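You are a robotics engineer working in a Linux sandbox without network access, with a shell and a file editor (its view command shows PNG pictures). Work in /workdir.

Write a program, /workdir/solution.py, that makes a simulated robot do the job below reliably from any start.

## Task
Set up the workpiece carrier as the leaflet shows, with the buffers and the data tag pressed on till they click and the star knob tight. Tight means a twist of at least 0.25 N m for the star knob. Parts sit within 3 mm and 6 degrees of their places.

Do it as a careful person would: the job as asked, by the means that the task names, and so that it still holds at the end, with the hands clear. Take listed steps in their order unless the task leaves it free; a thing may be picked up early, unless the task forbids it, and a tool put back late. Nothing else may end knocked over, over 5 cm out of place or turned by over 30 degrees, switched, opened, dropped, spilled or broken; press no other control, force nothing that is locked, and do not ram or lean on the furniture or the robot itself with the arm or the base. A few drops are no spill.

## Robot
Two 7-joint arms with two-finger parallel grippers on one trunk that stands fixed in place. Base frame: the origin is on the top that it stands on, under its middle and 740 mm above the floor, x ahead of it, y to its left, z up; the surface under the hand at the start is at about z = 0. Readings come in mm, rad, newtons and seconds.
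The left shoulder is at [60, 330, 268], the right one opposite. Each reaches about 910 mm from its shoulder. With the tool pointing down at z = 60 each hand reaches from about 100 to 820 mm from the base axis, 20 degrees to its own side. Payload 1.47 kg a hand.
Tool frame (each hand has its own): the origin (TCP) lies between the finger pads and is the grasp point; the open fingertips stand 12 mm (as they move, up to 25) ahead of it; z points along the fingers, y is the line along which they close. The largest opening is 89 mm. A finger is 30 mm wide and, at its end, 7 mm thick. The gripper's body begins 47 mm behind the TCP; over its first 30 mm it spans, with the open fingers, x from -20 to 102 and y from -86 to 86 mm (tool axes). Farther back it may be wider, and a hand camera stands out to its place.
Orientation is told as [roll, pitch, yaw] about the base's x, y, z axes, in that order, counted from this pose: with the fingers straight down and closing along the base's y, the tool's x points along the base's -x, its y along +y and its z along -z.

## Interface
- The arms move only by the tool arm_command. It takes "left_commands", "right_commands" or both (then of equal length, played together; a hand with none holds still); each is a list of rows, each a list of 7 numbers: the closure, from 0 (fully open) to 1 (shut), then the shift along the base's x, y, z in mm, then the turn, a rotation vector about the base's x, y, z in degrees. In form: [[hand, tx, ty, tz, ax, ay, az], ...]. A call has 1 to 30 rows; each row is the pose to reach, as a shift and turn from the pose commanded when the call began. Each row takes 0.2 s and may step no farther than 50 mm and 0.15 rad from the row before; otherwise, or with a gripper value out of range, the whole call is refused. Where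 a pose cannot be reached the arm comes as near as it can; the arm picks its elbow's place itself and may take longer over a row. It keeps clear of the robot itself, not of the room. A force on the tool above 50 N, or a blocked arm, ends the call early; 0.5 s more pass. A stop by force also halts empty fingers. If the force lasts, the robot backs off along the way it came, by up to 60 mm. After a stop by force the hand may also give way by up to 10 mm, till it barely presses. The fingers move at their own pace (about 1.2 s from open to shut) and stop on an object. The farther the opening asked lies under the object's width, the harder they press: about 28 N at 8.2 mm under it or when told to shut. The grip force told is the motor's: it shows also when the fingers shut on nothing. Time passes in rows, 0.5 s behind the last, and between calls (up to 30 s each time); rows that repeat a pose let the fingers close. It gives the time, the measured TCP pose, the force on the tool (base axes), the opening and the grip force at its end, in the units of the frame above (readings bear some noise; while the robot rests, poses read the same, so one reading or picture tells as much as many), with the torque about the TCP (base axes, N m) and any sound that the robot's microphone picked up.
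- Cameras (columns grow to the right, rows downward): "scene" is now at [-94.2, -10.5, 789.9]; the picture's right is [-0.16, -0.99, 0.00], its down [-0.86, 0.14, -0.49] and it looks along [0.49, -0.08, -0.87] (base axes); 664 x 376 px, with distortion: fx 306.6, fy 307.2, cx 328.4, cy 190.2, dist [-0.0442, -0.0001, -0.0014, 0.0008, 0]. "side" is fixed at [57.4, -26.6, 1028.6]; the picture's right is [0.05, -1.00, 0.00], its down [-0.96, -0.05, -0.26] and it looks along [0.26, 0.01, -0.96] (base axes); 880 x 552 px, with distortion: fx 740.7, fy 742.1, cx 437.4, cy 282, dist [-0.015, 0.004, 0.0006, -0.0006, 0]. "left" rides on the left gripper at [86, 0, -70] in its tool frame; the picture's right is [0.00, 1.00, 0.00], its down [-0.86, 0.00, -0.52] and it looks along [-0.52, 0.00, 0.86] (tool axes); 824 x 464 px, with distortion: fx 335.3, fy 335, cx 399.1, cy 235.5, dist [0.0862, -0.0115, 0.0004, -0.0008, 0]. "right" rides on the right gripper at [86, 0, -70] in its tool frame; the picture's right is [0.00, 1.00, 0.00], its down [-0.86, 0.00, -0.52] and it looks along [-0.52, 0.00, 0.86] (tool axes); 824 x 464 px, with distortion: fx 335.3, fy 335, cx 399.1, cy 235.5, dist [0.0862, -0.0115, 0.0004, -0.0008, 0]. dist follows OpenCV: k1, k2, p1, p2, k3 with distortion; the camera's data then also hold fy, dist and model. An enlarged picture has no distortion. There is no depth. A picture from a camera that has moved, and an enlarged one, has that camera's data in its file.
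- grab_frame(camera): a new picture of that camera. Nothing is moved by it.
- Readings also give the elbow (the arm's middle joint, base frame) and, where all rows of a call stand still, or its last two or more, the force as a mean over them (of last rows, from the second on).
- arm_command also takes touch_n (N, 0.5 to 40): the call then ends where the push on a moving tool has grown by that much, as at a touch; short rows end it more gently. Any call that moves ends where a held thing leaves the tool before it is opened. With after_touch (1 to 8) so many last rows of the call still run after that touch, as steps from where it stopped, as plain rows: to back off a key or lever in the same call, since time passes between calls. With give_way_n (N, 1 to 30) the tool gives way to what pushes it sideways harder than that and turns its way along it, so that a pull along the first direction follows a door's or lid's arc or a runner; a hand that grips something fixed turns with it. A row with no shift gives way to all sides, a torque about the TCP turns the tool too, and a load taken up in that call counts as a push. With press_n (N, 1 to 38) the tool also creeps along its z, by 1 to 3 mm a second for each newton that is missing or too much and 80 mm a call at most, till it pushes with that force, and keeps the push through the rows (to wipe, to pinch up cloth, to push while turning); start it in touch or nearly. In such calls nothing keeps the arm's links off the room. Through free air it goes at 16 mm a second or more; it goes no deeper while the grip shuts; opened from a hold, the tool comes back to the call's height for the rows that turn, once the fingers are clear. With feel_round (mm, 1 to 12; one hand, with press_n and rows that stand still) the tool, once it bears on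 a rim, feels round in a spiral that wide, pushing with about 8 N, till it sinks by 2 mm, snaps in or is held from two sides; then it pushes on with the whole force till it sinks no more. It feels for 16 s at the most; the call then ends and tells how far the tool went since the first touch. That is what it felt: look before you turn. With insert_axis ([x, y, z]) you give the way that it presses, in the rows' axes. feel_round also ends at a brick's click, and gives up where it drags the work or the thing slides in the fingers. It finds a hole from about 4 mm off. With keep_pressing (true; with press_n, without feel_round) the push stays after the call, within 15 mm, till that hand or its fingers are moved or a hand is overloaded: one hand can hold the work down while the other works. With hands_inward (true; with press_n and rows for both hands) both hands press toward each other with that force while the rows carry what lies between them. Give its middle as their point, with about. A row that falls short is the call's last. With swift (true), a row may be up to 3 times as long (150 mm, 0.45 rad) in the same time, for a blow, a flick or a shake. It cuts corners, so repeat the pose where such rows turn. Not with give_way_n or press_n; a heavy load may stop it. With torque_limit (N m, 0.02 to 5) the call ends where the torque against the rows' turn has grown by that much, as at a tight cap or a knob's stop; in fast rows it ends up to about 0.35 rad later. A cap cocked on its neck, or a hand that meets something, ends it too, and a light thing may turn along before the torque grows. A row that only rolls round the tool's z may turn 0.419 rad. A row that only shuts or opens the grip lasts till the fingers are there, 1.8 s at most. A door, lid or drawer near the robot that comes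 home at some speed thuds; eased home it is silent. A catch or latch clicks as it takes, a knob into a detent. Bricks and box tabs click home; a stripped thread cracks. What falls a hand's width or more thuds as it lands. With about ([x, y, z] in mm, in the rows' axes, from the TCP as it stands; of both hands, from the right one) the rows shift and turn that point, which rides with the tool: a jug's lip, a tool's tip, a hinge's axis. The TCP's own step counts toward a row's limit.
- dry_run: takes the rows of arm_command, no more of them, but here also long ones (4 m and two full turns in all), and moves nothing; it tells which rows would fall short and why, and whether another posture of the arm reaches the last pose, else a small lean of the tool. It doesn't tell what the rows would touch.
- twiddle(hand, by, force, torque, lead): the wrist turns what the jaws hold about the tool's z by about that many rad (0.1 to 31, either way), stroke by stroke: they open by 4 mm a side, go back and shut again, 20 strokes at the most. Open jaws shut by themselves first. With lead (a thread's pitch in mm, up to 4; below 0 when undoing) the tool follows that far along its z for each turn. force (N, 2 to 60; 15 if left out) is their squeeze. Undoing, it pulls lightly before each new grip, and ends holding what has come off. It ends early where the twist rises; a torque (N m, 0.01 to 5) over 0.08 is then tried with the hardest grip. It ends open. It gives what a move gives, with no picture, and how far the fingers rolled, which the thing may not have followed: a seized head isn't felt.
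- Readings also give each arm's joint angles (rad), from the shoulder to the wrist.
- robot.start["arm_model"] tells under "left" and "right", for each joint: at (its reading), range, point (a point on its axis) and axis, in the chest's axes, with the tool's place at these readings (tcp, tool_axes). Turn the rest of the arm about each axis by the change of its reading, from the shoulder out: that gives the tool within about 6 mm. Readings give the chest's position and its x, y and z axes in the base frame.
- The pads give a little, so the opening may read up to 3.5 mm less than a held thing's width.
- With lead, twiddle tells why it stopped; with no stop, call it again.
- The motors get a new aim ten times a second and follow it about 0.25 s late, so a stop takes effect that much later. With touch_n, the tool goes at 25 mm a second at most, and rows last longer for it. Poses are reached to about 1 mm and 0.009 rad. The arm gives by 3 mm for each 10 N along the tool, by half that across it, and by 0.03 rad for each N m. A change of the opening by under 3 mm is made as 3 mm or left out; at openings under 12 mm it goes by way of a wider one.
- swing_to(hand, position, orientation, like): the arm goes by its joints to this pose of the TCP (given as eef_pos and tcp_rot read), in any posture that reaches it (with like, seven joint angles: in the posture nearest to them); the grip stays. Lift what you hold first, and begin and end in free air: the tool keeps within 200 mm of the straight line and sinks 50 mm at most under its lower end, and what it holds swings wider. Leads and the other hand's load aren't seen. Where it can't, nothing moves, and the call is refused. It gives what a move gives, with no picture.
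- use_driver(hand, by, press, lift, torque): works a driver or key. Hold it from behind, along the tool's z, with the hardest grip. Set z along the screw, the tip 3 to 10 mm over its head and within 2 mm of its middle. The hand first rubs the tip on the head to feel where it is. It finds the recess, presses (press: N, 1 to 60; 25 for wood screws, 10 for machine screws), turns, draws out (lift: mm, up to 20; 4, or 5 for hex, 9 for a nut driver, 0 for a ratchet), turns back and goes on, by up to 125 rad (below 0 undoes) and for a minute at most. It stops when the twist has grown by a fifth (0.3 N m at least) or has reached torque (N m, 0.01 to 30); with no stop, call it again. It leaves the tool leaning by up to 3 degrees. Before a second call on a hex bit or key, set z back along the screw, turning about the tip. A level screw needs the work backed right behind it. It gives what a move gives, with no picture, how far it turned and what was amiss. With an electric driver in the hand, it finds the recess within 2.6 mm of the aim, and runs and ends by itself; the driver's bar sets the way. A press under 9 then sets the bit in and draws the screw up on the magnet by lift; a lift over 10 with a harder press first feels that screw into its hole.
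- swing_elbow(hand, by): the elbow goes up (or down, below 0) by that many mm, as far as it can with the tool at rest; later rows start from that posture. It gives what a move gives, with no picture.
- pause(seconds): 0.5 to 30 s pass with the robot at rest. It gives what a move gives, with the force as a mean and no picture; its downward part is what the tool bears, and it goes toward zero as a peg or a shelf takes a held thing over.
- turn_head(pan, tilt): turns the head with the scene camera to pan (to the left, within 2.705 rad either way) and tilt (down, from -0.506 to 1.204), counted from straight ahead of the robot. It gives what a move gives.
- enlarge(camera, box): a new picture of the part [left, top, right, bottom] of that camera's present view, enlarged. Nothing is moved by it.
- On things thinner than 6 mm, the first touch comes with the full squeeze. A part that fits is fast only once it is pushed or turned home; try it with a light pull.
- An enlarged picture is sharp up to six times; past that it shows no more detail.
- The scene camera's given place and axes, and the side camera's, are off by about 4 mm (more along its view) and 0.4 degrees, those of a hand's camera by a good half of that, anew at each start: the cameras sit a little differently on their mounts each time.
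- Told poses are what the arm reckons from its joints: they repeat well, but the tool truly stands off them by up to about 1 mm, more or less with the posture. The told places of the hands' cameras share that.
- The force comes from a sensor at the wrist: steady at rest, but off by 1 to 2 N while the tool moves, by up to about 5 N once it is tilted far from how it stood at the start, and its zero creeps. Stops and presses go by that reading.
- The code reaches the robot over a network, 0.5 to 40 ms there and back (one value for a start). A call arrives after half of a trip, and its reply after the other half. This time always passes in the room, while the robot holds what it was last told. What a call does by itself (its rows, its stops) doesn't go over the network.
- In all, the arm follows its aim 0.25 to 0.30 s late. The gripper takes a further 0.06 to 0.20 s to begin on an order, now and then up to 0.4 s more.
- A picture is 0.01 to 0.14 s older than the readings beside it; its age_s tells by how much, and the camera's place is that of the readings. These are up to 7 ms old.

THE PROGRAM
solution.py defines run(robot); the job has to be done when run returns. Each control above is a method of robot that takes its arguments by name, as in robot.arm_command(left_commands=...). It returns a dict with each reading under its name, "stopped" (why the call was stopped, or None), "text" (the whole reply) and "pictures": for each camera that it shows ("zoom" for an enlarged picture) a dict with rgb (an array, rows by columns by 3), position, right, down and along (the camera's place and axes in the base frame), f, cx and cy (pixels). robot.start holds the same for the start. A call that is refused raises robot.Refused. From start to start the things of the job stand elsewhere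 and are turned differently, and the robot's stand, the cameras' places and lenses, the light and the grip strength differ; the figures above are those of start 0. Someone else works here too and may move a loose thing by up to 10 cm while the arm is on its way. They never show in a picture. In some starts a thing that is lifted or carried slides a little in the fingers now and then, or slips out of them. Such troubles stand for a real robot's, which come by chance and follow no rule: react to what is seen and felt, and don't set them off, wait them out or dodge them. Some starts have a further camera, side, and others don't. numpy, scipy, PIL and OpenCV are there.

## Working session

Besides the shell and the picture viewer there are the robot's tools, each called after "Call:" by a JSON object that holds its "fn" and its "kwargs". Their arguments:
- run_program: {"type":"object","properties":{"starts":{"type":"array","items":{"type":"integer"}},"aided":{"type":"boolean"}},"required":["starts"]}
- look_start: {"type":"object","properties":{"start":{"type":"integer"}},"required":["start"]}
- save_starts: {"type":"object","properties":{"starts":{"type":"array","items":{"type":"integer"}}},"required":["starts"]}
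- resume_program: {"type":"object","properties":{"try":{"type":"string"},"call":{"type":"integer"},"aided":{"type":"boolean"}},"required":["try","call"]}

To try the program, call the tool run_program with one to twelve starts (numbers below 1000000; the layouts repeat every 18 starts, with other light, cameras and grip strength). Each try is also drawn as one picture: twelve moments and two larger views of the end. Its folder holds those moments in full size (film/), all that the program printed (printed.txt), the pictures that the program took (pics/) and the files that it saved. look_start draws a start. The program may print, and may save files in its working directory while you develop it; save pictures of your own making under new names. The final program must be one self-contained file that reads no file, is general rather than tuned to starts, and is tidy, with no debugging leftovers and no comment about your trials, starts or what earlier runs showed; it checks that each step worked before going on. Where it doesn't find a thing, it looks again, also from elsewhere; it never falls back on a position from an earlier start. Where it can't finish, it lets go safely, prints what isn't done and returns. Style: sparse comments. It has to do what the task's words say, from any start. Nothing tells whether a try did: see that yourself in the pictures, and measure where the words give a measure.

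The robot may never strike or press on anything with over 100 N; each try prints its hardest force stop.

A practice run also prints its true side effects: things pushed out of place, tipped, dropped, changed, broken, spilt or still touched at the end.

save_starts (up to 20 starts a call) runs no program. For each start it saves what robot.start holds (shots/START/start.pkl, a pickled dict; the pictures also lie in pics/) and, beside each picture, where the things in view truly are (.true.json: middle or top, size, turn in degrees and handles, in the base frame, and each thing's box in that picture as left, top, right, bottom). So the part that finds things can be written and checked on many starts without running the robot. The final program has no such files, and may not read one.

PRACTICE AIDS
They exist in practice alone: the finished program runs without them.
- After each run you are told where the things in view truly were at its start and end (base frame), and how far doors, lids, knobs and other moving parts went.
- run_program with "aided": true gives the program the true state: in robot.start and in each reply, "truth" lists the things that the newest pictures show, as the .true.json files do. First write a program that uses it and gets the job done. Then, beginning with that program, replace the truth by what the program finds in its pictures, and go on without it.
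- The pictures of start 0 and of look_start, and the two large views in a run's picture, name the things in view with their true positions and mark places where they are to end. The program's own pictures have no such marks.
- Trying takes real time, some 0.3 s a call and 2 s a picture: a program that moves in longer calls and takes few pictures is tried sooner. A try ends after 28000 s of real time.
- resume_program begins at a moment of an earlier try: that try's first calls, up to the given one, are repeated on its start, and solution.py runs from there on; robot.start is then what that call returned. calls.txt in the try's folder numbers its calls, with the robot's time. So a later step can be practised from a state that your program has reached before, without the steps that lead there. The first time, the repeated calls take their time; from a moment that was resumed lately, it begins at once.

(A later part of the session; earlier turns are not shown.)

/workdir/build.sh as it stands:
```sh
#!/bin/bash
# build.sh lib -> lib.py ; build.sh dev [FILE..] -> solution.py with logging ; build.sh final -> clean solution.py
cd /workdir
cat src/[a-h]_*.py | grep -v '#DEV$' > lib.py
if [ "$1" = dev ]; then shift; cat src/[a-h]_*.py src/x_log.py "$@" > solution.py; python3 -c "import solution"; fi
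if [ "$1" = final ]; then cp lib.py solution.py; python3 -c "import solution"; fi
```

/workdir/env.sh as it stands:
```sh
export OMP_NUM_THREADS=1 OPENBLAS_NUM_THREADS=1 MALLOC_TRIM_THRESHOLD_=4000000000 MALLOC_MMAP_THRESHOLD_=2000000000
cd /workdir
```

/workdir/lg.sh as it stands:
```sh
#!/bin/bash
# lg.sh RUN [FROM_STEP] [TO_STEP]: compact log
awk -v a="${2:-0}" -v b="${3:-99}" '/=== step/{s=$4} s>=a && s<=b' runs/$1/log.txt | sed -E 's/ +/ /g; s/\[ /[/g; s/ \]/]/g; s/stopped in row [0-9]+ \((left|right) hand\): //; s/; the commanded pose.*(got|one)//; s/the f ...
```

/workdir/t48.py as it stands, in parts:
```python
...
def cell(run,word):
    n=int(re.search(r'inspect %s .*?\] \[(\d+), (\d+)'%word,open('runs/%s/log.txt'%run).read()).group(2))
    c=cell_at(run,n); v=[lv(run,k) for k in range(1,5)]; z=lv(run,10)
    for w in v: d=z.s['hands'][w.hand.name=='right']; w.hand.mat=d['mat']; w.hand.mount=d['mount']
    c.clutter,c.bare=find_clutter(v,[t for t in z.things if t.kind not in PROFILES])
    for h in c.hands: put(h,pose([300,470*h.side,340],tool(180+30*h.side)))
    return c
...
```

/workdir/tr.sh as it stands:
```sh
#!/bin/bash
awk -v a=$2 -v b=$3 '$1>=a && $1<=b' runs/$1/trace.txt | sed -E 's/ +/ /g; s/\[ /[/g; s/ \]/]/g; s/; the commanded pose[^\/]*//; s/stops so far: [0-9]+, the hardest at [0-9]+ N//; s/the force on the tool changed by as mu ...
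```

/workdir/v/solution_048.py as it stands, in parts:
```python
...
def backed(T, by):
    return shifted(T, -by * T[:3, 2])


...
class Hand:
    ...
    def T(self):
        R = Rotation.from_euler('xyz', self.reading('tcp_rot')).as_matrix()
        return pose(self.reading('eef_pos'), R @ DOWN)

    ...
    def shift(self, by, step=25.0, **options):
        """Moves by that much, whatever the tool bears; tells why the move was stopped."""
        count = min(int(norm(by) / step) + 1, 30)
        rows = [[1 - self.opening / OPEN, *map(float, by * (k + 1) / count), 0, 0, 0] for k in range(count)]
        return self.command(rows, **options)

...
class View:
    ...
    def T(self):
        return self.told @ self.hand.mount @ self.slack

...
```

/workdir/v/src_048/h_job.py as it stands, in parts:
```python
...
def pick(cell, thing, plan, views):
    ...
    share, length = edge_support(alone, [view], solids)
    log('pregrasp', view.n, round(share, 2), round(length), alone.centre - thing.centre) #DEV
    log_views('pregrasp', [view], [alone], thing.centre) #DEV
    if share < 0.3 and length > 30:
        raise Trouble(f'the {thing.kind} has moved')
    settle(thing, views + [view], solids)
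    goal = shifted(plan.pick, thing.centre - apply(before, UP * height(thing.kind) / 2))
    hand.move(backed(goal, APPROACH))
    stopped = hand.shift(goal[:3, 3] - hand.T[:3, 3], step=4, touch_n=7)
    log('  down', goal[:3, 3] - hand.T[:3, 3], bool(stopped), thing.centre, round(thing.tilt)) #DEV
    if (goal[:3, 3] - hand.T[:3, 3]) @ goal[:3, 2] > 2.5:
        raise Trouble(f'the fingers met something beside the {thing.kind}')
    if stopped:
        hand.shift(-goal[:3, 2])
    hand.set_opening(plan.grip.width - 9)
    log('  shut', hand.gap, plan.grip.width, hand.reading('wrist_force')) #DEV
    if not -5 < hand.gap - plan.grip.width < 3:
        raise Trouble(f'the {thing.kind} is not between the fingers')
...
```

View /workdir/runs/048_start221/film.png

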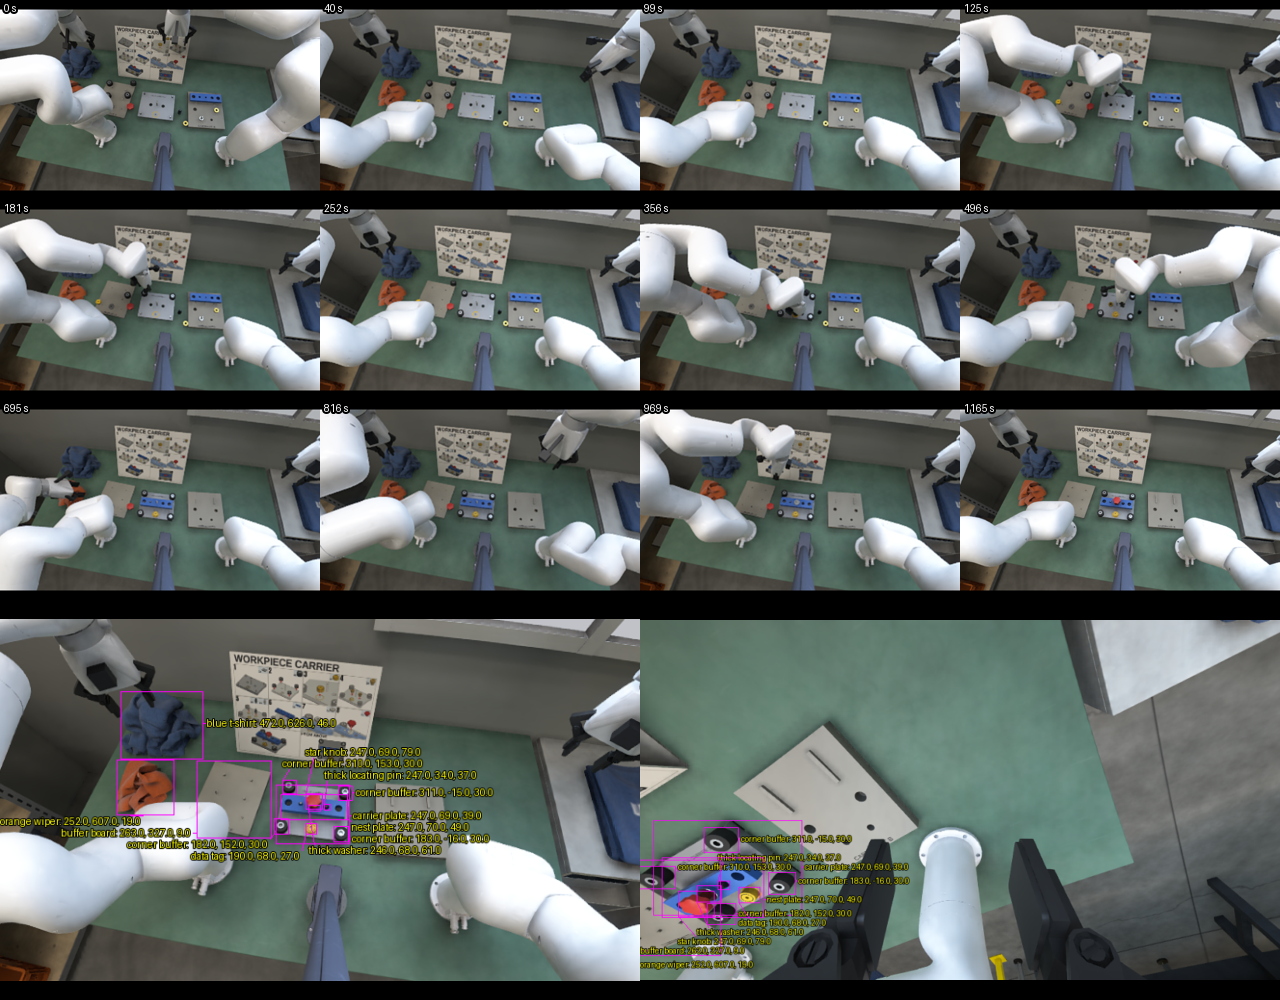

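```bash
cd /workdir && . ./env.sh && python3 - <<'EOF'
from PIL import Image, ImageDraw
import glob, numpy as np
W,H=412,232
out=Image.new('RGB',(W*4,H*3)); out2=Image.new('RGB',(400*4,320*3))
for k,n in enumerate(range(216,228)):
    f=sorted(glob.glob(f'runs/048_start{n}/pics/*_zoom.png'),key=lambda s:int(s.split('/')[-1].split('_')[0]))[-1]
    im=Image.open(f).convert('RGB').resize((W,H),Image.LANCZOS); ImageDraw.Draw(im).text((4,4),str(n),fill=(255,255,0))
    out.paste(im,(k%4*W,k//4*H))
    g=Image.open(sorted(glob.glob(f'runs/048_start{n}/film/11_*'))[0]).convert('RGB')
    a=np.asarray(g).astype(int)
    m=(a[...,2]>a[...,0]+55)&(a[...,2]>130); m[:150]=0; m[:, :230]=0; m[:,440:]=0; m[270:]=0
    ys,xs=np.nonzero(m); cx,cy=int(np.median(xs)),int(np.median(ys))
    c=g.crop((cx-60,cy-48,cx+60,cy+48)).resize((400,320),Image.BICUBIC); ImageDraw.Draw(c).text((4,4),str(n),fill=(255,255,0))
    out2.paste(c,(k%4*400,k//4*320))
out.save('/tmp/end_a.png'); out2.save('/tmp/end_b.png')
EOF
```

```text
(no output)
```

View /tmp/end_a.png

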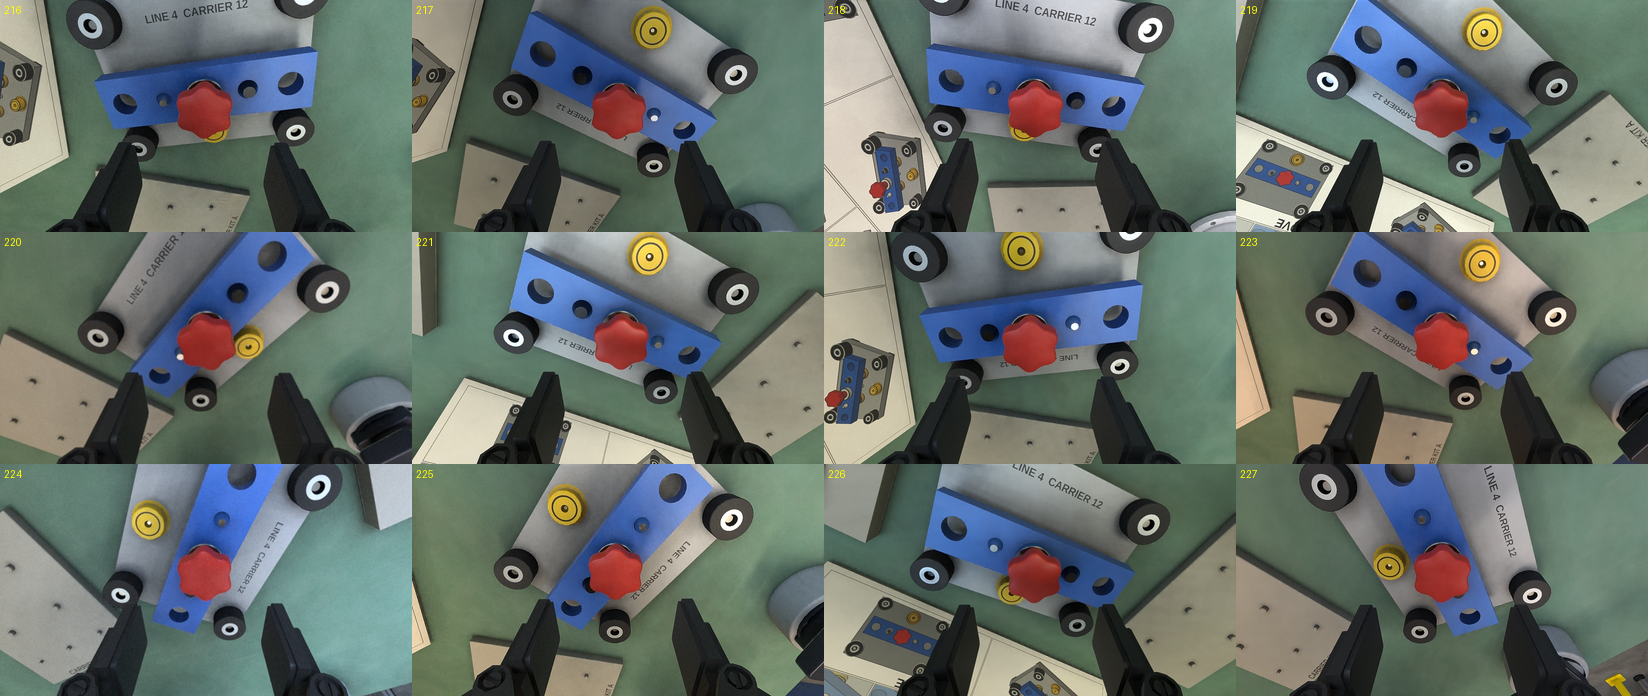

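View /tmp/end_b.png

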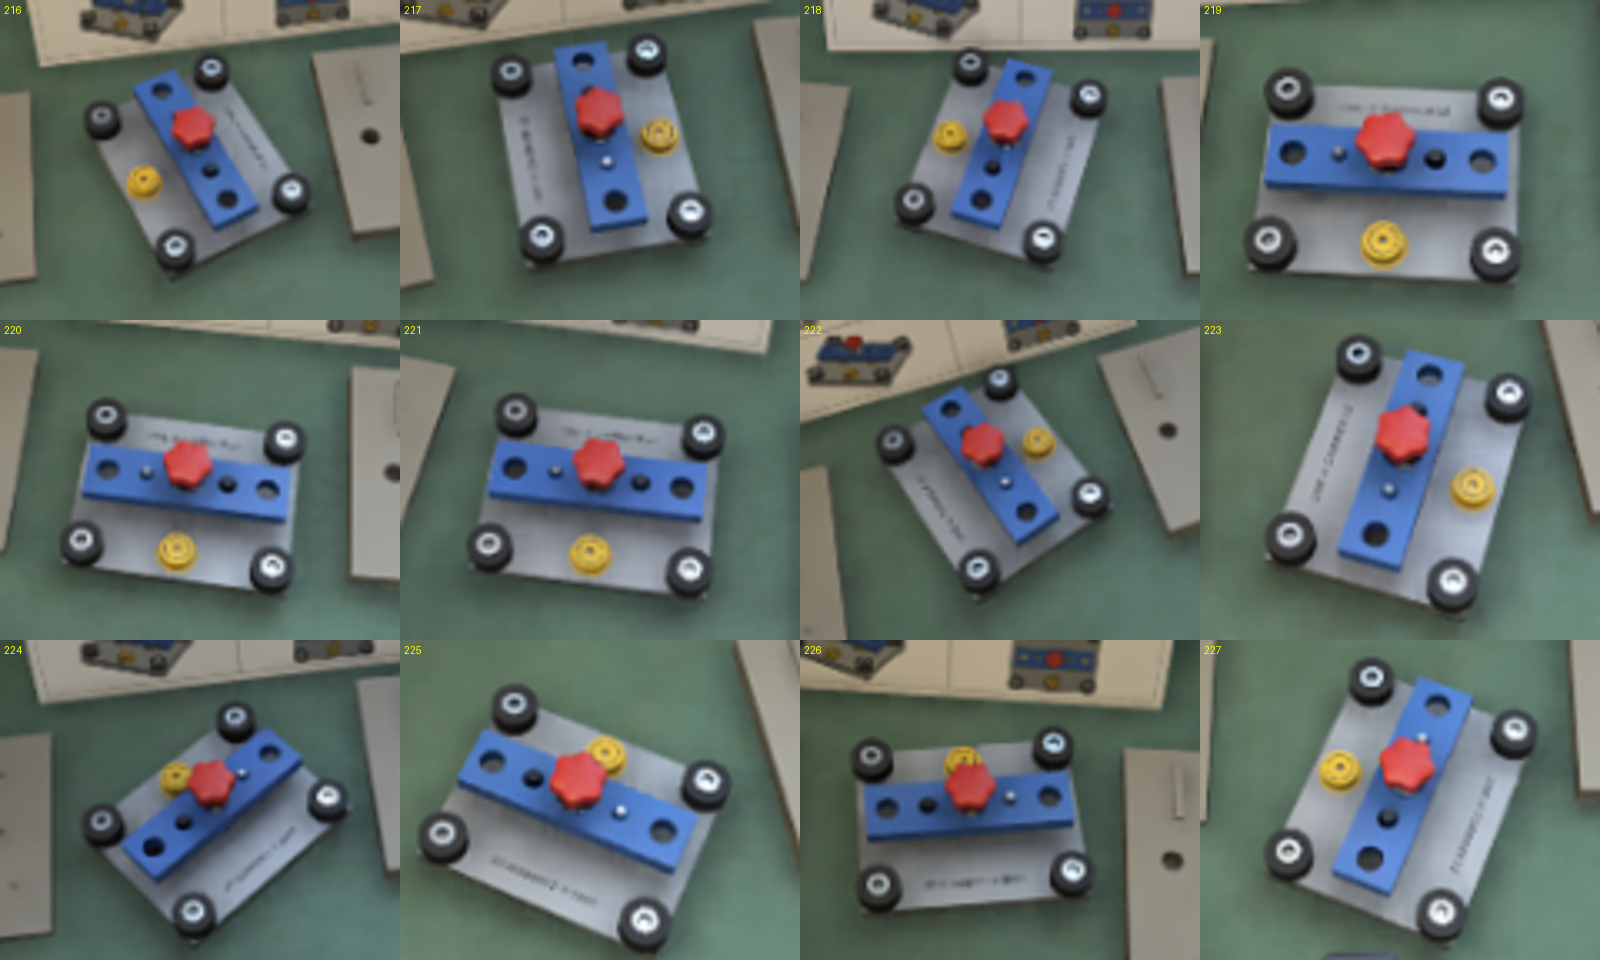

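```bash
cd /workdir && . ./env.sh && awk '$2>640 && $2<1010 && $4!="dry_run"' runs/048_start221/calls.txt | awk '{printf "%s:%s:%s ", $1,$2,substr($4,1,7)} END{print ""}' | fold -w 220; ls runs/048_start221/pics | grep png | tr '\n' ' ' | fold -w 220 | tail -5; cat resume.py | head -40
```

```text
394:640.3:arm_com 396:642.5:arm_com 397:642.5:enlarge 398:644.1:arm_com 399:647.6:arm_com 400:649.2:arm_com 401:650.3:arm_com 402:650.3:enlarge 404:653.1:arm_com 405:653.2:enlarge 407:655.1:arm_com 408:655.1:enlarge 410:
659.0:arm_com 412:659.0:enlarge 413:659.9:arm_com 414:663.2:arm_com 415:664.6:arm_com 416:667.0:arm_com 418:670.8:arm_com 419:670.8:enlarge 420:672.4:arm_com 421:673.2:arm_com 422:679.2:arm_com 423:680.1:arm_com 424:681.
3:arm_com 425:681.3:enlarge 427:685.7:arm_com 428:686.8:swing_e 430:691.1:arm_com 431:691.2:enlarge 432:692.5:swing_e 434:695.1:arm_com 435:695.1:enlarge 436:699.3:swing_e 438:702.7:arm_com 439:703.8:arm_com 441:703.8:en
large 442:704.6:arm_com 443:708.0:arm_com 444:709.7:arm_com 445:710.9:arm_com 446:711.9:arm_com 447:713.0:arm_com 448:714.3:swing_e 450:716.8:arm_com 451:717.8:swing_e 452:717.8:enlarge 454:722.7:arm_com 455:724.7:arm_co
m 456:724.7:enlarge 458:729.5:arm_com 459:731.7:arm_com 461:733.7:arm_com 462:733.7:enlarge 464:738.6:arm_com 465:740.5:arm_com 466:740.5:enlarge 468:745.4:arm_com 469:747.6:arm_com 471:770.0:arm_com 472:770.0:enlarge 47
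3:771.2:swing_e 475:773.9:arm_com 476:773.9:enlarge 477:776.7:swing_e 479:780.7:arm_com 480:781.8:arm_com 482:781.8:enlarge 483:782.7:arm_com 484:786.1:arm_com 485:787.2:arm_com 486:789.4:arm_com 487:790.3:arm_com 488:79
1.5:arm_com 489:792.6:swing_e 491:795.3:arm_com 492:795.3:enlarge 494:800.1:arm_com 495:801.9:arm_com 496:801.9:enlarge 498:806.7:arm_com 499:808.7:arm_com 501:810.9:arm_com 502:810.9:enlarge 504:815.7:arm_com 505:817.5:
arm_com 506:817.5:enlarge 508:822.3:arm_com 509:824.3:arm_com 511:845.5:arm_com 512:845.5:enlarge 514:848.2:arm_com 515:848.2:enlarge 516:851.2:swing_e 518:853.4:arm_com 519:855.5:arm_com 521:855.6:enlarge 522:856.6:arm_
com 523:861.7:arm_com 524:863.1:arm_com 525:865.1:arm_com 526:866.0:arm_com 527:867.2:arm_com 528:868.6:swing_e 530:871.0:arm_com 531:872.0:swing_e 532:872.0:enlarge 534:877.0:arm_com 535:879.0:arm_com 536:879.0:enlarge 
538:883.9:arm_com 539:884.9:swing_e 541:887.2:arm_com 542:888.4:swing_e 543:888.4:enlarge 545:893.2:arm_com 546:895.2:arm_com 547:895.2:enlarge 549:900.0:arm_com 550:901.1:swing_e 552:922.9:arm_com 553:922.9:enlarge 555:
924.8:arm_com 556:924.8:enlarge 557:929.0:swing_e 559:932.2:arm_com 560:933.1:arm_com 562:933.1:enlarge 563:933.9:arm_com 564:937.3:arm_com 565:939.2:arm_com 566:941.2:arm_com 567:942.3:swing_e 569:946.5:arm_com 570:946.
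5:enlarge 571:948.2:arm_com 572:949.0:arm_com 573:950.2:arm_com 574:952.0:arm_com 575:953.0:arm_com 576:953.7:arm_com 577:953.7:enlarge 578:955.2:arm_com 579:959.1:arm_com 580:960.6:arm_com 581:961.8:arm_com 582:961.8:en
large 584:964.6:arm_com 585:964.6:enlarge 587:967.3:arm_com 588:967.3:enlarge 590:970.7:arm_com 591:972.9:arm_com 593:972.9:enlarge 594:973.8:arm_com 595:977.9:arm_com 596:979.0:arm_com 597:981.0:arm_com 598:982.1:swing_
e 600:984.7:arm_com 601:984.7:enlarge 602:986.2:arm_com 603:986.9:arm_com 604:988.9:arm_com 605:990.5:arm_com 
png 185_zoom.png 193_zoom.png 203_zoom.png 208_zoom.png 213_zoom.png 218_zoom.png 221_zoom.png 225_zoom.png 231_zoom.png 240_zoom.png 246_zoom.png 250_zoom.png 256_zoom.png 262_zoom.png 265_zoom.png 271_zoom.png 284_zoom
.png 289_zoom.png 295_zoom.png 299_zoom.png 307_zoom.png 310_zoom.png 314_zoom.png 323_zoom.png 328_zoom.png 331_zoom.png 334_zoom.png 339_zoom.png 348_zoom.png 354_zoom.png 357_zoom.png 360_zoom.png 365_zoom.png 374_zoo
m.png 380_zoom.png 383_zoom.png 386_zoom.png 391_zoom.png 404_zoom.png 408_zoom.png 416_zoom.png 420_zoom.png 427_zoom.png 430_zoom.png 434_zoom.png 441_zoom.png 446_zoom.png 449_zoom.png 452_zoom.png 457_zoom.png 464_zo
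om.png 470_zoom.png 476_zoom.png 481_zoom.png 487_zoom.png 498_zoom.png 502_zoom.png 509_zoom.png 513_zoom.png 519_zoom.png 524_zoom.png 530_zoom.png 540_zoom.png 544_zoom.png 550_zoom.png 555_zoom.png 561_zoom.png 564_z
oom.png 570_zoom.png 582_zoom.png 586_zoom.png 593_zoom.png 597_zoom.png 604_zoom.png 607_zoom.png 613_zoom.png 621_zoom.png 628_zoom.png 633_zoom.png 636_zoom.png 639_zoom.png 645_zoom.png 653_zoom.png 667_zoom.png """resume.py RUN STEP [LAST]: builds a solution.py that goes on from that step's state; prints the call to resume from."""
import sys,pickle,base64,re,subprocess,zlib
run,step=sys.argv[1],int(sys.argv[2]); last=int(sys.argv[3]) if len(sys.argv)>3 else 11
raw=open('runs/%s/state%02d.pkl'%(run,step),'rb').read(); s=pickle.loads(raw)
import numpy as np
if s['bare'] is not None and s['bare'].shape[1]==310: s['bare']=np.pad(s['bare'],((0,0),(45,45)))
if len(sys.argv)>4:
    v=pickle.load(open('runs/%s/v%03d.pkl'%(run,int(sys.argv[4])),'rb'))
    for k in ('things','clutter','hands','reply'): s[k]=v[k]
if s['bare'] is not None:
    from dev import lv,find_clutter,PROFILES
    z=lv(run,10); V=[lv(run,k) for k in range(1,5)]
    for w in V: d=z.s['hands'][w.hand.name=='right']; w.hand.mat=d['mat']; w.hand.mount=d['mount']
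    s['clutter'],s['bare']=find_clutter(V,[t for t in z.things if t.kind not in PROFILES])
raw=pickle.dumps(s)
open('v/x_resume.py','w').write('''

def run(robot):
    import base64, zlib
    s = _pickle.loads(zlib.decompress(base64.b64decode(%r)))
    for k, v in s['start'].items():
        robot.start.setdefault(k, v)
    cell = Cell(robot); log_start(cell)
    cell.reply = robot.pause(seconds=0.5)
    cell.clutter, cell.bare = s['clutter'], s['bare']
    for k, T, sc, seat in s['things']:
        t = Thing(k, T, sc); t.seat = seat; cell.things.append(t)
    for h, d in zip(cell.hands, s['hands']):
        h.mount, h.mat, h.opening = d['mount'], d['mat'], d['opening']
    for number, (kind, at) in list(enumerate(STEPS))[%d:%d]:
        log('=== step', number, kind); log_step(cell, number)
        if not do_step(cell, kind, pose(at)):
            print('not done:', kind)
            break
'''%(base64.b64encode(zlib.compress(raw)).decode(),step,last+1))
subprocess.run(['./build.sh','dev','v/x_resume.py'])
t=s['reply']['time']; calls=[l.split() for l in open('runs/%s/calls.txt'%run)]
print(t,[c for c in calls if abs(float(c[1])-t)<0.3])
```

```bash
cd /workdir && . ./env.sh && ./build.sh dev
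```

```text
(no output)
```

Call:
{"fn": "run_program", "kwargs": {"starts": [221,227]}}

```text
start 221: the program ran to its end; ended at 1074 s after 550 calls; force stops 0; side effects: none; picture: runs/049_start221/film.png
truly, at the start (base frame, mm): carrier plate middle [247.0, 69.0, 39.0], turned -89.0 degrees; brass bush middle [161.0, -103.0, 12.0], turned 85.0 degrees; thin locating pin middle [197.0, -185.0, 32.0], turned -86.0 degrees; brass bush middle [259.0, -271.0, 22.0], turned -86.0 degrees; thick locating pin middle [221.0, -64.0, 27.0], turned 125.0 degrees; nest plate middle [325.0, -206.0, 38.0], turned -86.0 degrees; thick washer middle [203.0, 332.0, 16.0], turned -95.0 degrees; corner buffer middle [356.0, 388.0, 22.0], turned -45.0 degrees; corner buffer middle [287.0, 253.0, 22.0], turned 53.0 degrees; corner buffer middle [267.0, 371.0, 22.0], turned 85.0 degrees; corner buffer middle [379.0, 239.0, 17.0], turned 3.0 degrees; star knob middle [218.0, 221.0, 14.0], turned -20.0 degrees; data tag middle [220.0, 417.0, 19.0], turned 58.0 degrees; leaflet middle [524.0, 143.0, 133.0], turned -91.0 degrees; blue t-shirt middle [472.0, 626.0, 46.0], its own corners (two of the hem, then the upper outer ends) [[373.0, 669.0, 2.0], [405.0, 650.0, 1.0], [375.0, 586.0, 31.0], [375.0, 601.0, 4.0]], the middle of its top edge [530.0, 604.0, 79.0], 13% lying open; orange wiper middle [252.0, 607.0, 19.0], its own corners [[153.0, 586.0, 26.0], [165.0, 663.0, 1.0], [351.0, 706.0, 1.0], [223.0, 562.0, 10.0]], 28% lying open
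truly, at the end (base frame, mm): carrier plate middle [247.0, 68.0, 39.0], turned -89.0 degrees; brass bush middle [248.0, 33.0, 17.0], turned 7.0 degrees; thin locating pin middle [247.0, 105.0, 37.0], turned -27.0 degrees; brass bush middle [247.0, 105.0, 18.0], turned -134.0 degrees; thick locating pin middle [248.0, 33.0, 37.0], turned 125.0 degrees; nest plate middle [247.0, 69.0, 49.0], turned -90.0 degrees; thick washer middle [247.0, 69.0, 61.0], turned 156.0 degrees; corner buffer middle [310.0, 153.0, 30.0], turned -92.0 degrees; corner buffer middle [182.0, 152.0, 30.0], turned 3.0 degrees; corner buffer middle [312.0, -15.0, 30.0], turned -86.0 degrees; corner buffer middle [184.0, -16.0, 30.0], turned 104.0 degrees; star knob middle [247.0, 68.0, 79.0], turned -89.0 degrees; data tag middle [190.0, 68.0, 27.0], turned -95.0 degrees; orange wiper middle [252.0, 607.0, 19.0], its own corners [[153.0, 586.0, 26.0], [165.0, 663.0, 1.0], [351.0, 706.0, 1.0], [223.0, 562.0, 10.0]], 28% lying open; buffer board middle [263.0, 328.0, 9.0], turned -95.0 degrees; blue t-shirt middle [472.0, 626.0, 46.0], its own corners (two of the hem, then the upper outer ends) [[373.0, 669.0, 2.0], [405.0, 650.0, 1.0], [375.0, 586.0, 31.0], [375.0, 601.0, 4.0]], the middle of its top edge [530.0, 604.0, 79.0], 13% lying open
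stopped in row 9 (right hand): the held thing left the tool; looking again
stopped in row 20 (right hand): the held thing left the tool; looking again
the washer did not come along; looking again

start 227: the program ran to its end; ended at 1155 s after 628 calls; force stops 0; side effects: none; picture: runs/049_start227/film.png
truly, at the start (base frame, mm): carrier plate middle [223.0, -38.0, 39.0], turned 156.0 degrees; brass bush middle [329.0, -227.0, 22.0], turned -93.0 degrees; thin locating pin middle [197.0, -313.0, 27.0], turned 150.0 degrees; brass bush middle [254.0, -405.0, 12.0], turned 44.0 degrees; thick locating pin middle [173.0, -193.0, 11.0], turned -92.0 degrees; nest plate middle [396.0, -290.0, 38.0], turned -93.0 degrees; thick washer middle [396.0, 319.0, 14.0], turned 151.0 degrees; corner buffer middle [413.0, 240.0, 22.0], turned -178.0 degrees; corner buffer middle [243.0, 131.0, 22.0], turned -34.0 degrees; corner buffer middle [334.0, 322.0, 20.0], turned 42.0 degrees; corner buffer middle [304.0, 205.0, 22.0], turned -104.0 degrees; star knob middle [311.0, 40.0, 14.0], turned -98.0 degrees; data tag middle [259.0, 331.0, 15.0], turned -180.0 degrees; leaflet middle [568.0, -55.0, 133.0], turned -92.0 degrees; buffer board middle [320.0, 220.0, 9.0], turned -90.0 degrees; orange wiper middle [302.0, 507.0, 19.0], its own corners [[203.0, 486.0, 26.0], [215.0, 563.0, 1.0], [401.0, 606.0, 1.0], [273.0, 462.0, 10.0]], 28% lying open
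truly, at the end (base frame, mm): carrier plate middle [223.0, -38.0, 39.0], turned 156.0 degrees; brass bush middle [257.0, -53.0, 18.0], turned -10.0 degrees; thin locating pin middle [257.0, -53.0, 37.0], turned 98.0 degrees; brass bush middle [191.0, -23.0, 17.0], turned -79.0 degrees; thick locating pin middle [191.0, -23.0, 37.0], turned -68.0 degrees; nest plate middle [223.0, -38.0, 49.0], turned 156.0 degrees; thick washer middle [224.0, -37.0, 61.0], turned -173.0 degrees; corner buffer middle [326.0, -14.0, 30.0], turned 140.0 degrees; corner buffer middle [274.0, -131.0, 30.0], turned 32.0 degrees; corner buffer middle [173.0, 55.0, 30.0], turned 139.0 degrees; corner buffer middle [121.0, -62.0, 30.0], turned -147.0 degrees; star knob middle [223.0, -38.0, 79.0], turned -141.0 degrees; data tag middle [247.0, 14.0, 27.0], turned 93.0 degrees; orange wiper middle [302.0, 507.0, 19.0], its own corners [[203.0, 486.0, 26.0], [215.0, 563.0, 1.0], [401.0, 606.0, 1.0], [273.0, 462.0, 10.0]], 28% lying open; blue t-shirt middle [522.0, 526.0, 46.0], its own corners (two of the hem, then the upper outer ends) [[423.0, 569.0, 2.0], [455.0, 550.0, 1.0], [425.0, 486.0, 31.0], [425.0, 501.0, 4.0]], the middle of its top edge [580.0, 504.0, 79.0], 13% lying open; pin board middle [331.0, -288.0, 15.0], turned -93.0 degrees
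the bush is not between the fingers; looking again
```

```bash
cd /workdir && . ./env.sh && ./build.sh final && cmp solution.py v/solution_048.py && echo restored; W=210 ./lg.sh 049_start221 10 10; t=$(grep "TROUBLE the washer" runs/049_start221/log.txt | head -1 | awk '{print $1}'); W=260 ./tr.sh 049_start221 $(python3 -c "print($t-14)") $(python3 -c "print($t+3)"); echo; grep -h -E "TROUBLE.*(come along|not between)" runs/04[2-9]_start*/log.txt runs/03[3-9]_start*/log.txt | awk '{$1="";print}' | sort | uniq -c
```

```text
restored
 731.9 === step 10 washer
 737.8 elbow right [-102. -347. 517.] [-64. -258. 529.] [-92. -314. 524.]
 743.5 elbow left [-71. 421. 520.] [-44. 300. 545.] [-58. 353. 540.]
 746.1 inspect washer [200.73 330.97 14.38] [84, 85] [('washer', 2, 83), ('washer', 2, 83), ('washer', 2, 83), ('washer', 2, 82)] [203.56 330.82 18.1]
 746.1 plan left 7.19 b -10 w 31.4 10 final [-0.17 0.04 -0.98] [249. 73. 86.] [0.04 0.17 -0.98]
 749.8 elbow left [-124. 279. 496.] [34. 233. 548.] [-4. 242. 545.]
 758.6 pregrasp 86 0.75 204 [-0.45 1.8 -0.61]
 762.8 down [-0.35 0.18 -0.25] False [203.71 331.01 18.36] 0
 764.2 shut 30.8 31.4 [0. -0.8 4.7]
 765.0 TROUBLE the washer did not come along
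 768.5 elbow left [-105. 550. 382.] [-158. 344. 470.] [-152. 395. 467.]
 778.6 elbow left [56. 459. 536.] [-18. 392. 548.] [24. 434. 544.]
 802.2 things leaflet 430,141,132 t0 s0; carrier 247,68,9 t0 s84; board B 261,-211,11 t0 s95; board A 262,328,5 t0 s68; knob 218,223,9 t1 s105; washer 202,336,15 t2 s68
 823.5 elbow left [-71. 431. 515.] [-44. 300. 545.] [-56. 354. 541.]
 826.2 inspect washer [202.48 336.54 15.61] [91, 92] [('washer', 0, 88), ('washer', 0, 88), ('washer', 0, 88), ('washer', 0, 88)] [203.49 333.91 18.19]
 826.2 plan left 7.84 b -10 w 31.4 10 final [-0.17 -0.02 -0.98] [249. 74. 86.] [0.04 0.17 -0.98]
 829.5 elbow left [-118. 284. 502.] [34. 233. 548.] [-19. 254. 545.]
 834.2 pregrasp 93 0.69 204 [0.35 1.28 -0.63]
 839.2 down [-0.25 0.49 0.38] False [203.5 333.92 18.19] 0
 840.5 shut 31.6 31.4 [-0.1 -0.1 0.9]
 843.5 elbow left [-137. 525. 375.] [-152. 321. 476.] [-147. 465. 434.]
 848.0 in hand 0.82 [0.82 0.75 0.42 0.75 0.75 0.75 0.18] [-0.36 -0.36 0.93] 0.1
 848.0 carrier 94 0.82 272 [-0.64 0.56 0.76] -0.2
 853.7 lower 6 [0.02 -0.58 0.37] True
 855.9 carrier 95 0.77 288 [-0.07 -0.18 0.53] -0.05
 855.9 seat washer 0.72 [0.05 -0.07 0.7] 0.2
 753.5 l 9 {} [301.6 186. 111.6] F [0.1 0.3 0.6] gap 41.2 q [1.2 -0.6 -0.7 2.8 -0.4 0.8 0.5] 
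 756.8 l 2 {'touch_n': 15} [320.4 119.8 104.1] F [0.5 -0.1 0.4] gap 41.2 q [1.4 -0.2 -0.8 2.5 -0.1 0.9 0.5] 
 758.6 l 6 {} [208. 329.5 97.3] F [0. -0.3 0.5] gap 41.2 q [0.6 -1.2 -0.7 3.1 -0.7 1.4 0.3] 
 759.5 l 1 {} [208. 330.5 97.3] F [0.2 0. 0.6] gap 41.2 q [0.6 -1.2 -0.7 3.1 -0.7 1.4 0.3] 
 762.8 l 14 {'touch_n': 7} [199.4 331.9 43.3] F [0.2 -0.3 0.4] gap 41.2 q [0.7 -1.1 -1.1 3.2 -1. 1.3 0.5] 
 764.2 l 1 {} [199.9 331.9 44.4] F [0. -0.8 4.7] gap 30.8 q [0.7 -1.1 -1.1 3.2 -1. 1.3 0.5] 
 765.0 l 7 {'touch_n': 15} [199. 331.5 53.1] F [0.4 -0.1 0.5] gap 22.0 q [0.7 -1.2 -1. 3.2 -1. 1.3 0.5] stopped in row 3 (left hand): the held thing left the tool
 766.0 l 1 {} [199.1 331.5 53.1] F [0.4 0. 0.6] gap 32.0 q [0.7 -1.2 -1. 3.2 -1. 1.3 0.5] 
 767.1 l 3 {} [208.2 328.6 107.3] F [0.3 -0.1 0.4] gap 32.0 q [0.8 -1.3 -0.8 3. -0.7 1.5 0.5] 

      3  TROUBLE the buffer is not between the fingers
      5  TROUBLE the bush did not come along
      2  TROUBLE the bush is not between the fingers
      1  TROUBLE the tag is not between the fingers
      1  TROUBLE the washer did not come along
      1  TROUBLE the washer is not between the fingers
```

```bash
cd /workdir && for d in runs/0[2-4][0-9]_start*; do n=${d##*start}; [ -f $d/log.txt ] || continue; awk -v d="$(basename $d)" -v L=$((n%18)) '/=== step 10/{s=1} /=== step 11/{s=0} s&&/  down /{gsub(/[][]/," "); z=$(NF-1); x=$(NF-3); y=$(NF-2); o=o sprintf(" (%d,%d z%.1f t%s)",x,y,z,$NF)} s&&/TROUBLE/{o=o " T"} END{if(o!="")print L, d, o}' $d/log.txt; done | sort -n | awk '{print}' | cut -c1-130 | awk '{L=$1; $1=""; sub(/_start/,"/"); a[L]=a[L] ";" $0} END{for(k=0;k<18;k++) print k":" a[k]}' | cut -c1-700; grep -n "washer" src/b_things.py; sed -n 182,188p src/e_finding.py; sed -n 335,343p src/e_finding.py; grep -n "board A" src/b_things.py
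```

```text
0:; 021/72 (310,220 z16.5 t0); 023/90 (309,218 z17.7 t0); 030/126 (310,220 z16.0 t0); 033/144 (310,219 z17.0 t0); 042/144 (310,219 z16.6 t0)
1:; 029/109 (288,64 z14.6 t44); 035/145 (288,64 z14.8 t44)
2:; 029/110 (275,258 z16.2 t0); 030/128 (275,257 z17.0 t0); 035/146 (274,258 z16.1 t0); 038/182 (275,258 z16.4 t0); 042/146 (275,258 z17.0 t0) T (273,230 z28.5 t90) (450,-537 z4.1 t0); 047/146 (274,257 z17.1 t0)
3:; 023/93 (234,296 z17.0 t0); 029/111 (234,295 z15.8 t0); 033/147 (233,296 z15.9 t0); 035/165 (234,296 z17.3 t0); 047/147 (233,296 z17.5 t0)
4:; 021/76 (355,169 z14.9 t43); 023/94 (355,170 z15.3 t44); 030/130 (354,170 z14.8 t43); 033/148 (355,170 z14.7 t43); 042/148 (355,170 z15.8 t44); 047/148 (355,170 z15.0 t43)
5:; 021/59 (203,332 z16.7 t0); 029/113 T (203,331 z16.6 t0); 030/131 (203,331 z16.6 t0); 033/149 (203,331 z16.8 t0); 035/167 (203,332 z16.5 t0); 047/149 (202,332 z16.0 t0); 049/221 (203,331 z18.4 t0) T (203,333 z18.2 t0)
6:; 021/60 (251,219 z17.9 t0); 023/96 (251,218 z16.5 t0); 030/132 (250,219 z16.4 t0); 033/150 (251,219 z16.6 t0); 042/150 (251,220 z16.0 t0) T (333,77 z3.4 t0)
7:; 029/115 (364,318 z13.8 t40); 035/151 (366,318 z14.6 t40); 038/187 (365,319 z14.6 t40); 042/151 (366,318 z13.5 t40); 047/151 (364,320 z11.4 t38)
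8:; 021/80 (449,368 z15.4 t45) T (529,390 z4.0 t0); 023/98 T (448,368 z14.2 t45); 030/134 (448,367 z14.3 t45); 033/152 (449,368 z13.7 t45); 035/170 (447,367 z15.4 t45)
9:; 021/63 (261,254 z16.4 t0); 023/99 (261,254 z16.6 t0); 030/135 (261,254 z16.1 t0); 033/153 (262,254 z16.4 t0); 042/153 (262,254 z16.2 t0); 047/153 (262,254 z16.4 t0) T (368,57 z4.3 t0)
10:; 021/82 (395,311 z11.3 t23); 029/118 (394,311 z10.9 t23); 035/154 (394,311 z10.6 t23); 042/154 (394,310 z11.0 t23) T (356,158 z4.6 t0); 047/154 (394,311 z10.4 t23)
11:; 021/65 (395,318 z14.8 t43); 023/101 (395,319 z15.3 t43); 029/119 (395,318 z15.1 t43); 033/155 (396,320 z15.5 t43); 035/173 (395,320 z14.8 t43); 049/227 (396,318 z14.1 t43)
12:; 023/102 (223,155 z3.4 t0); 029/120 (223,153 z4.8 t0); 030/138 (223,154 z4.6 t0); 033/156 (224,155 z4.6 t0); 042/156 (224,155 z5.0 t0); 047/156 (224,155 z5.0 t0)
13:; 023/103 (229,141 z16.9 t0); 030/139 (228,141 z16.8 t0); 033/157 (229,140 z17.0 t0)
14:; 021/86 (294,226 z10.9 t24); 023/104 (295,226 z10.3 t25); 029/122 (294,227 z10.7 t24); 030/140 (294,226 z11.0 t24); 033/158 (293,226 z10.9 t23); 035/176 (294,226 z10.1 t23); 042/158 (293,227 z10.8 t24); 047/158 (293,226 z11.4 t23)
15:; 029/123 (415,171 z16.0 t42); 035/159 T (414,170 z14.5 t41); 042/159 (414,170 z14.0 t41) T (399,157 z4.5 t0)
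16:; 020/52 (210,270 z16.3 t0); 021/70 (209,269 z17.5 t0); 023/106 (210,269 z16.8 t0); 029/124 (209,269 z17.7 t0); 030/142 (210,269 z16.6 t0); 033/160 (210,269 z16.6 t0); 035/178 (210,269 z16.8 t0); 047/160 (209,268 z16.7 t0) T (315,255 z16.7 t0)
17:; 029/125 (337,303 z17.0 t0); 035/161 (338,304 z16.4 t0) T (329,247 z16.5 t0); 042/161 (339,304 z17.0 t0) T (310,154 z4.6 t0)
11:    'washer': [(15.3, 0), (15.7, 0.4), (15.7, 7.6), (15.3, 8)],
22:    'washer': ([4.3], [4.3]), 'knob': ([5.2], []),
26:                 'thick pin': (0, 90), 'washer': (0, 180), 'knob': (0, 58, 90, 180)}
28:KIT = {'buffer': 4, 'tag': 1, 'bush': 2, 'thin pin': 1, 'thick pin': 1, 'nest': 1, 'washer': 1, 'knob': 1}
def resting_heights(kind, R, levels):
    """The heights of the thing's middle where it lies on one of the levels or stands in a hole there."""
    lift = -((part_cloud(kind) - UP * height(kind) / 2) @ R[2]).min()
    sunk = [level - SHANK[kind] for level in levels if kind in SHANK and R[2, 2] > 0.99 and level > SHANK[kind]]
    return [level + lift for level in [*levels, *sunk]]


def settle(thing, views, solids):
    """Takes a thing that nearly stands or lies for one that does so exactly, and fits it again."""
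    nearest = 90 * round(thing.tilt / 90)
    freedom = (5, 5, 5, 0.1, 0.1, 0.3)
    if abs(thing.tilt - nearest) < (3 if thing.kind == 'nest' else 7):
        axis = unit(thing.axis * ([1, 1, 0] if nearest == 90 else UP))
        thing.T = pose(thing.centre - axis * height(thing.kind) / 2, turn_onto(thing.axis, axis) @ thing.T[:3, :3])
        freedom = freedom if nearest == 90 else UPRIGHT
    return refine(thing, views, (1.5, 1, 0.8), freedom, solids)
38:    'board A': ((190, 220, 12), [],
43:LABELS = {'carrier': box((0, 56, PLATE_TOP), (100, 6, 0)), 'board A': box((0, -101, 12), (84, 6, 0)),
```

```bash
cd /workdir && . ./env.sh && python3 - <<'EOF'
p='src/h_job.py'
s=open(p).read()
old="""    stopped = hand.shift(goal[:3, 3] - hand.T[:3, 3], step=4, touch_n=7)
"""
new="""    # After a grasp that did not hold, the fingers reach a little deeper.
    deeper = 1.2 * ((len(cell.tried) - 1) % 3)
    stopped = hand.shift(backed(goal, -deeper)[:3, 3] - hand.T[:3, 3], step=4, touch_n=7)
"""
assert s.count(old)==1
open(p,'w').write(s.replace(old,new))
open('v/x_deep.py','w').write('''

_pick = pick
def pick(cell, thing, plan, views):
    saved, cell.tried = cell.tried, [plan] * 3
    try:
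        return _pick(cell, thing, plan, views)
    finally:
        cell.tried = saved
''')
EOF
./build.sh dev v/x_deep.py
```

```text
(no output)
```

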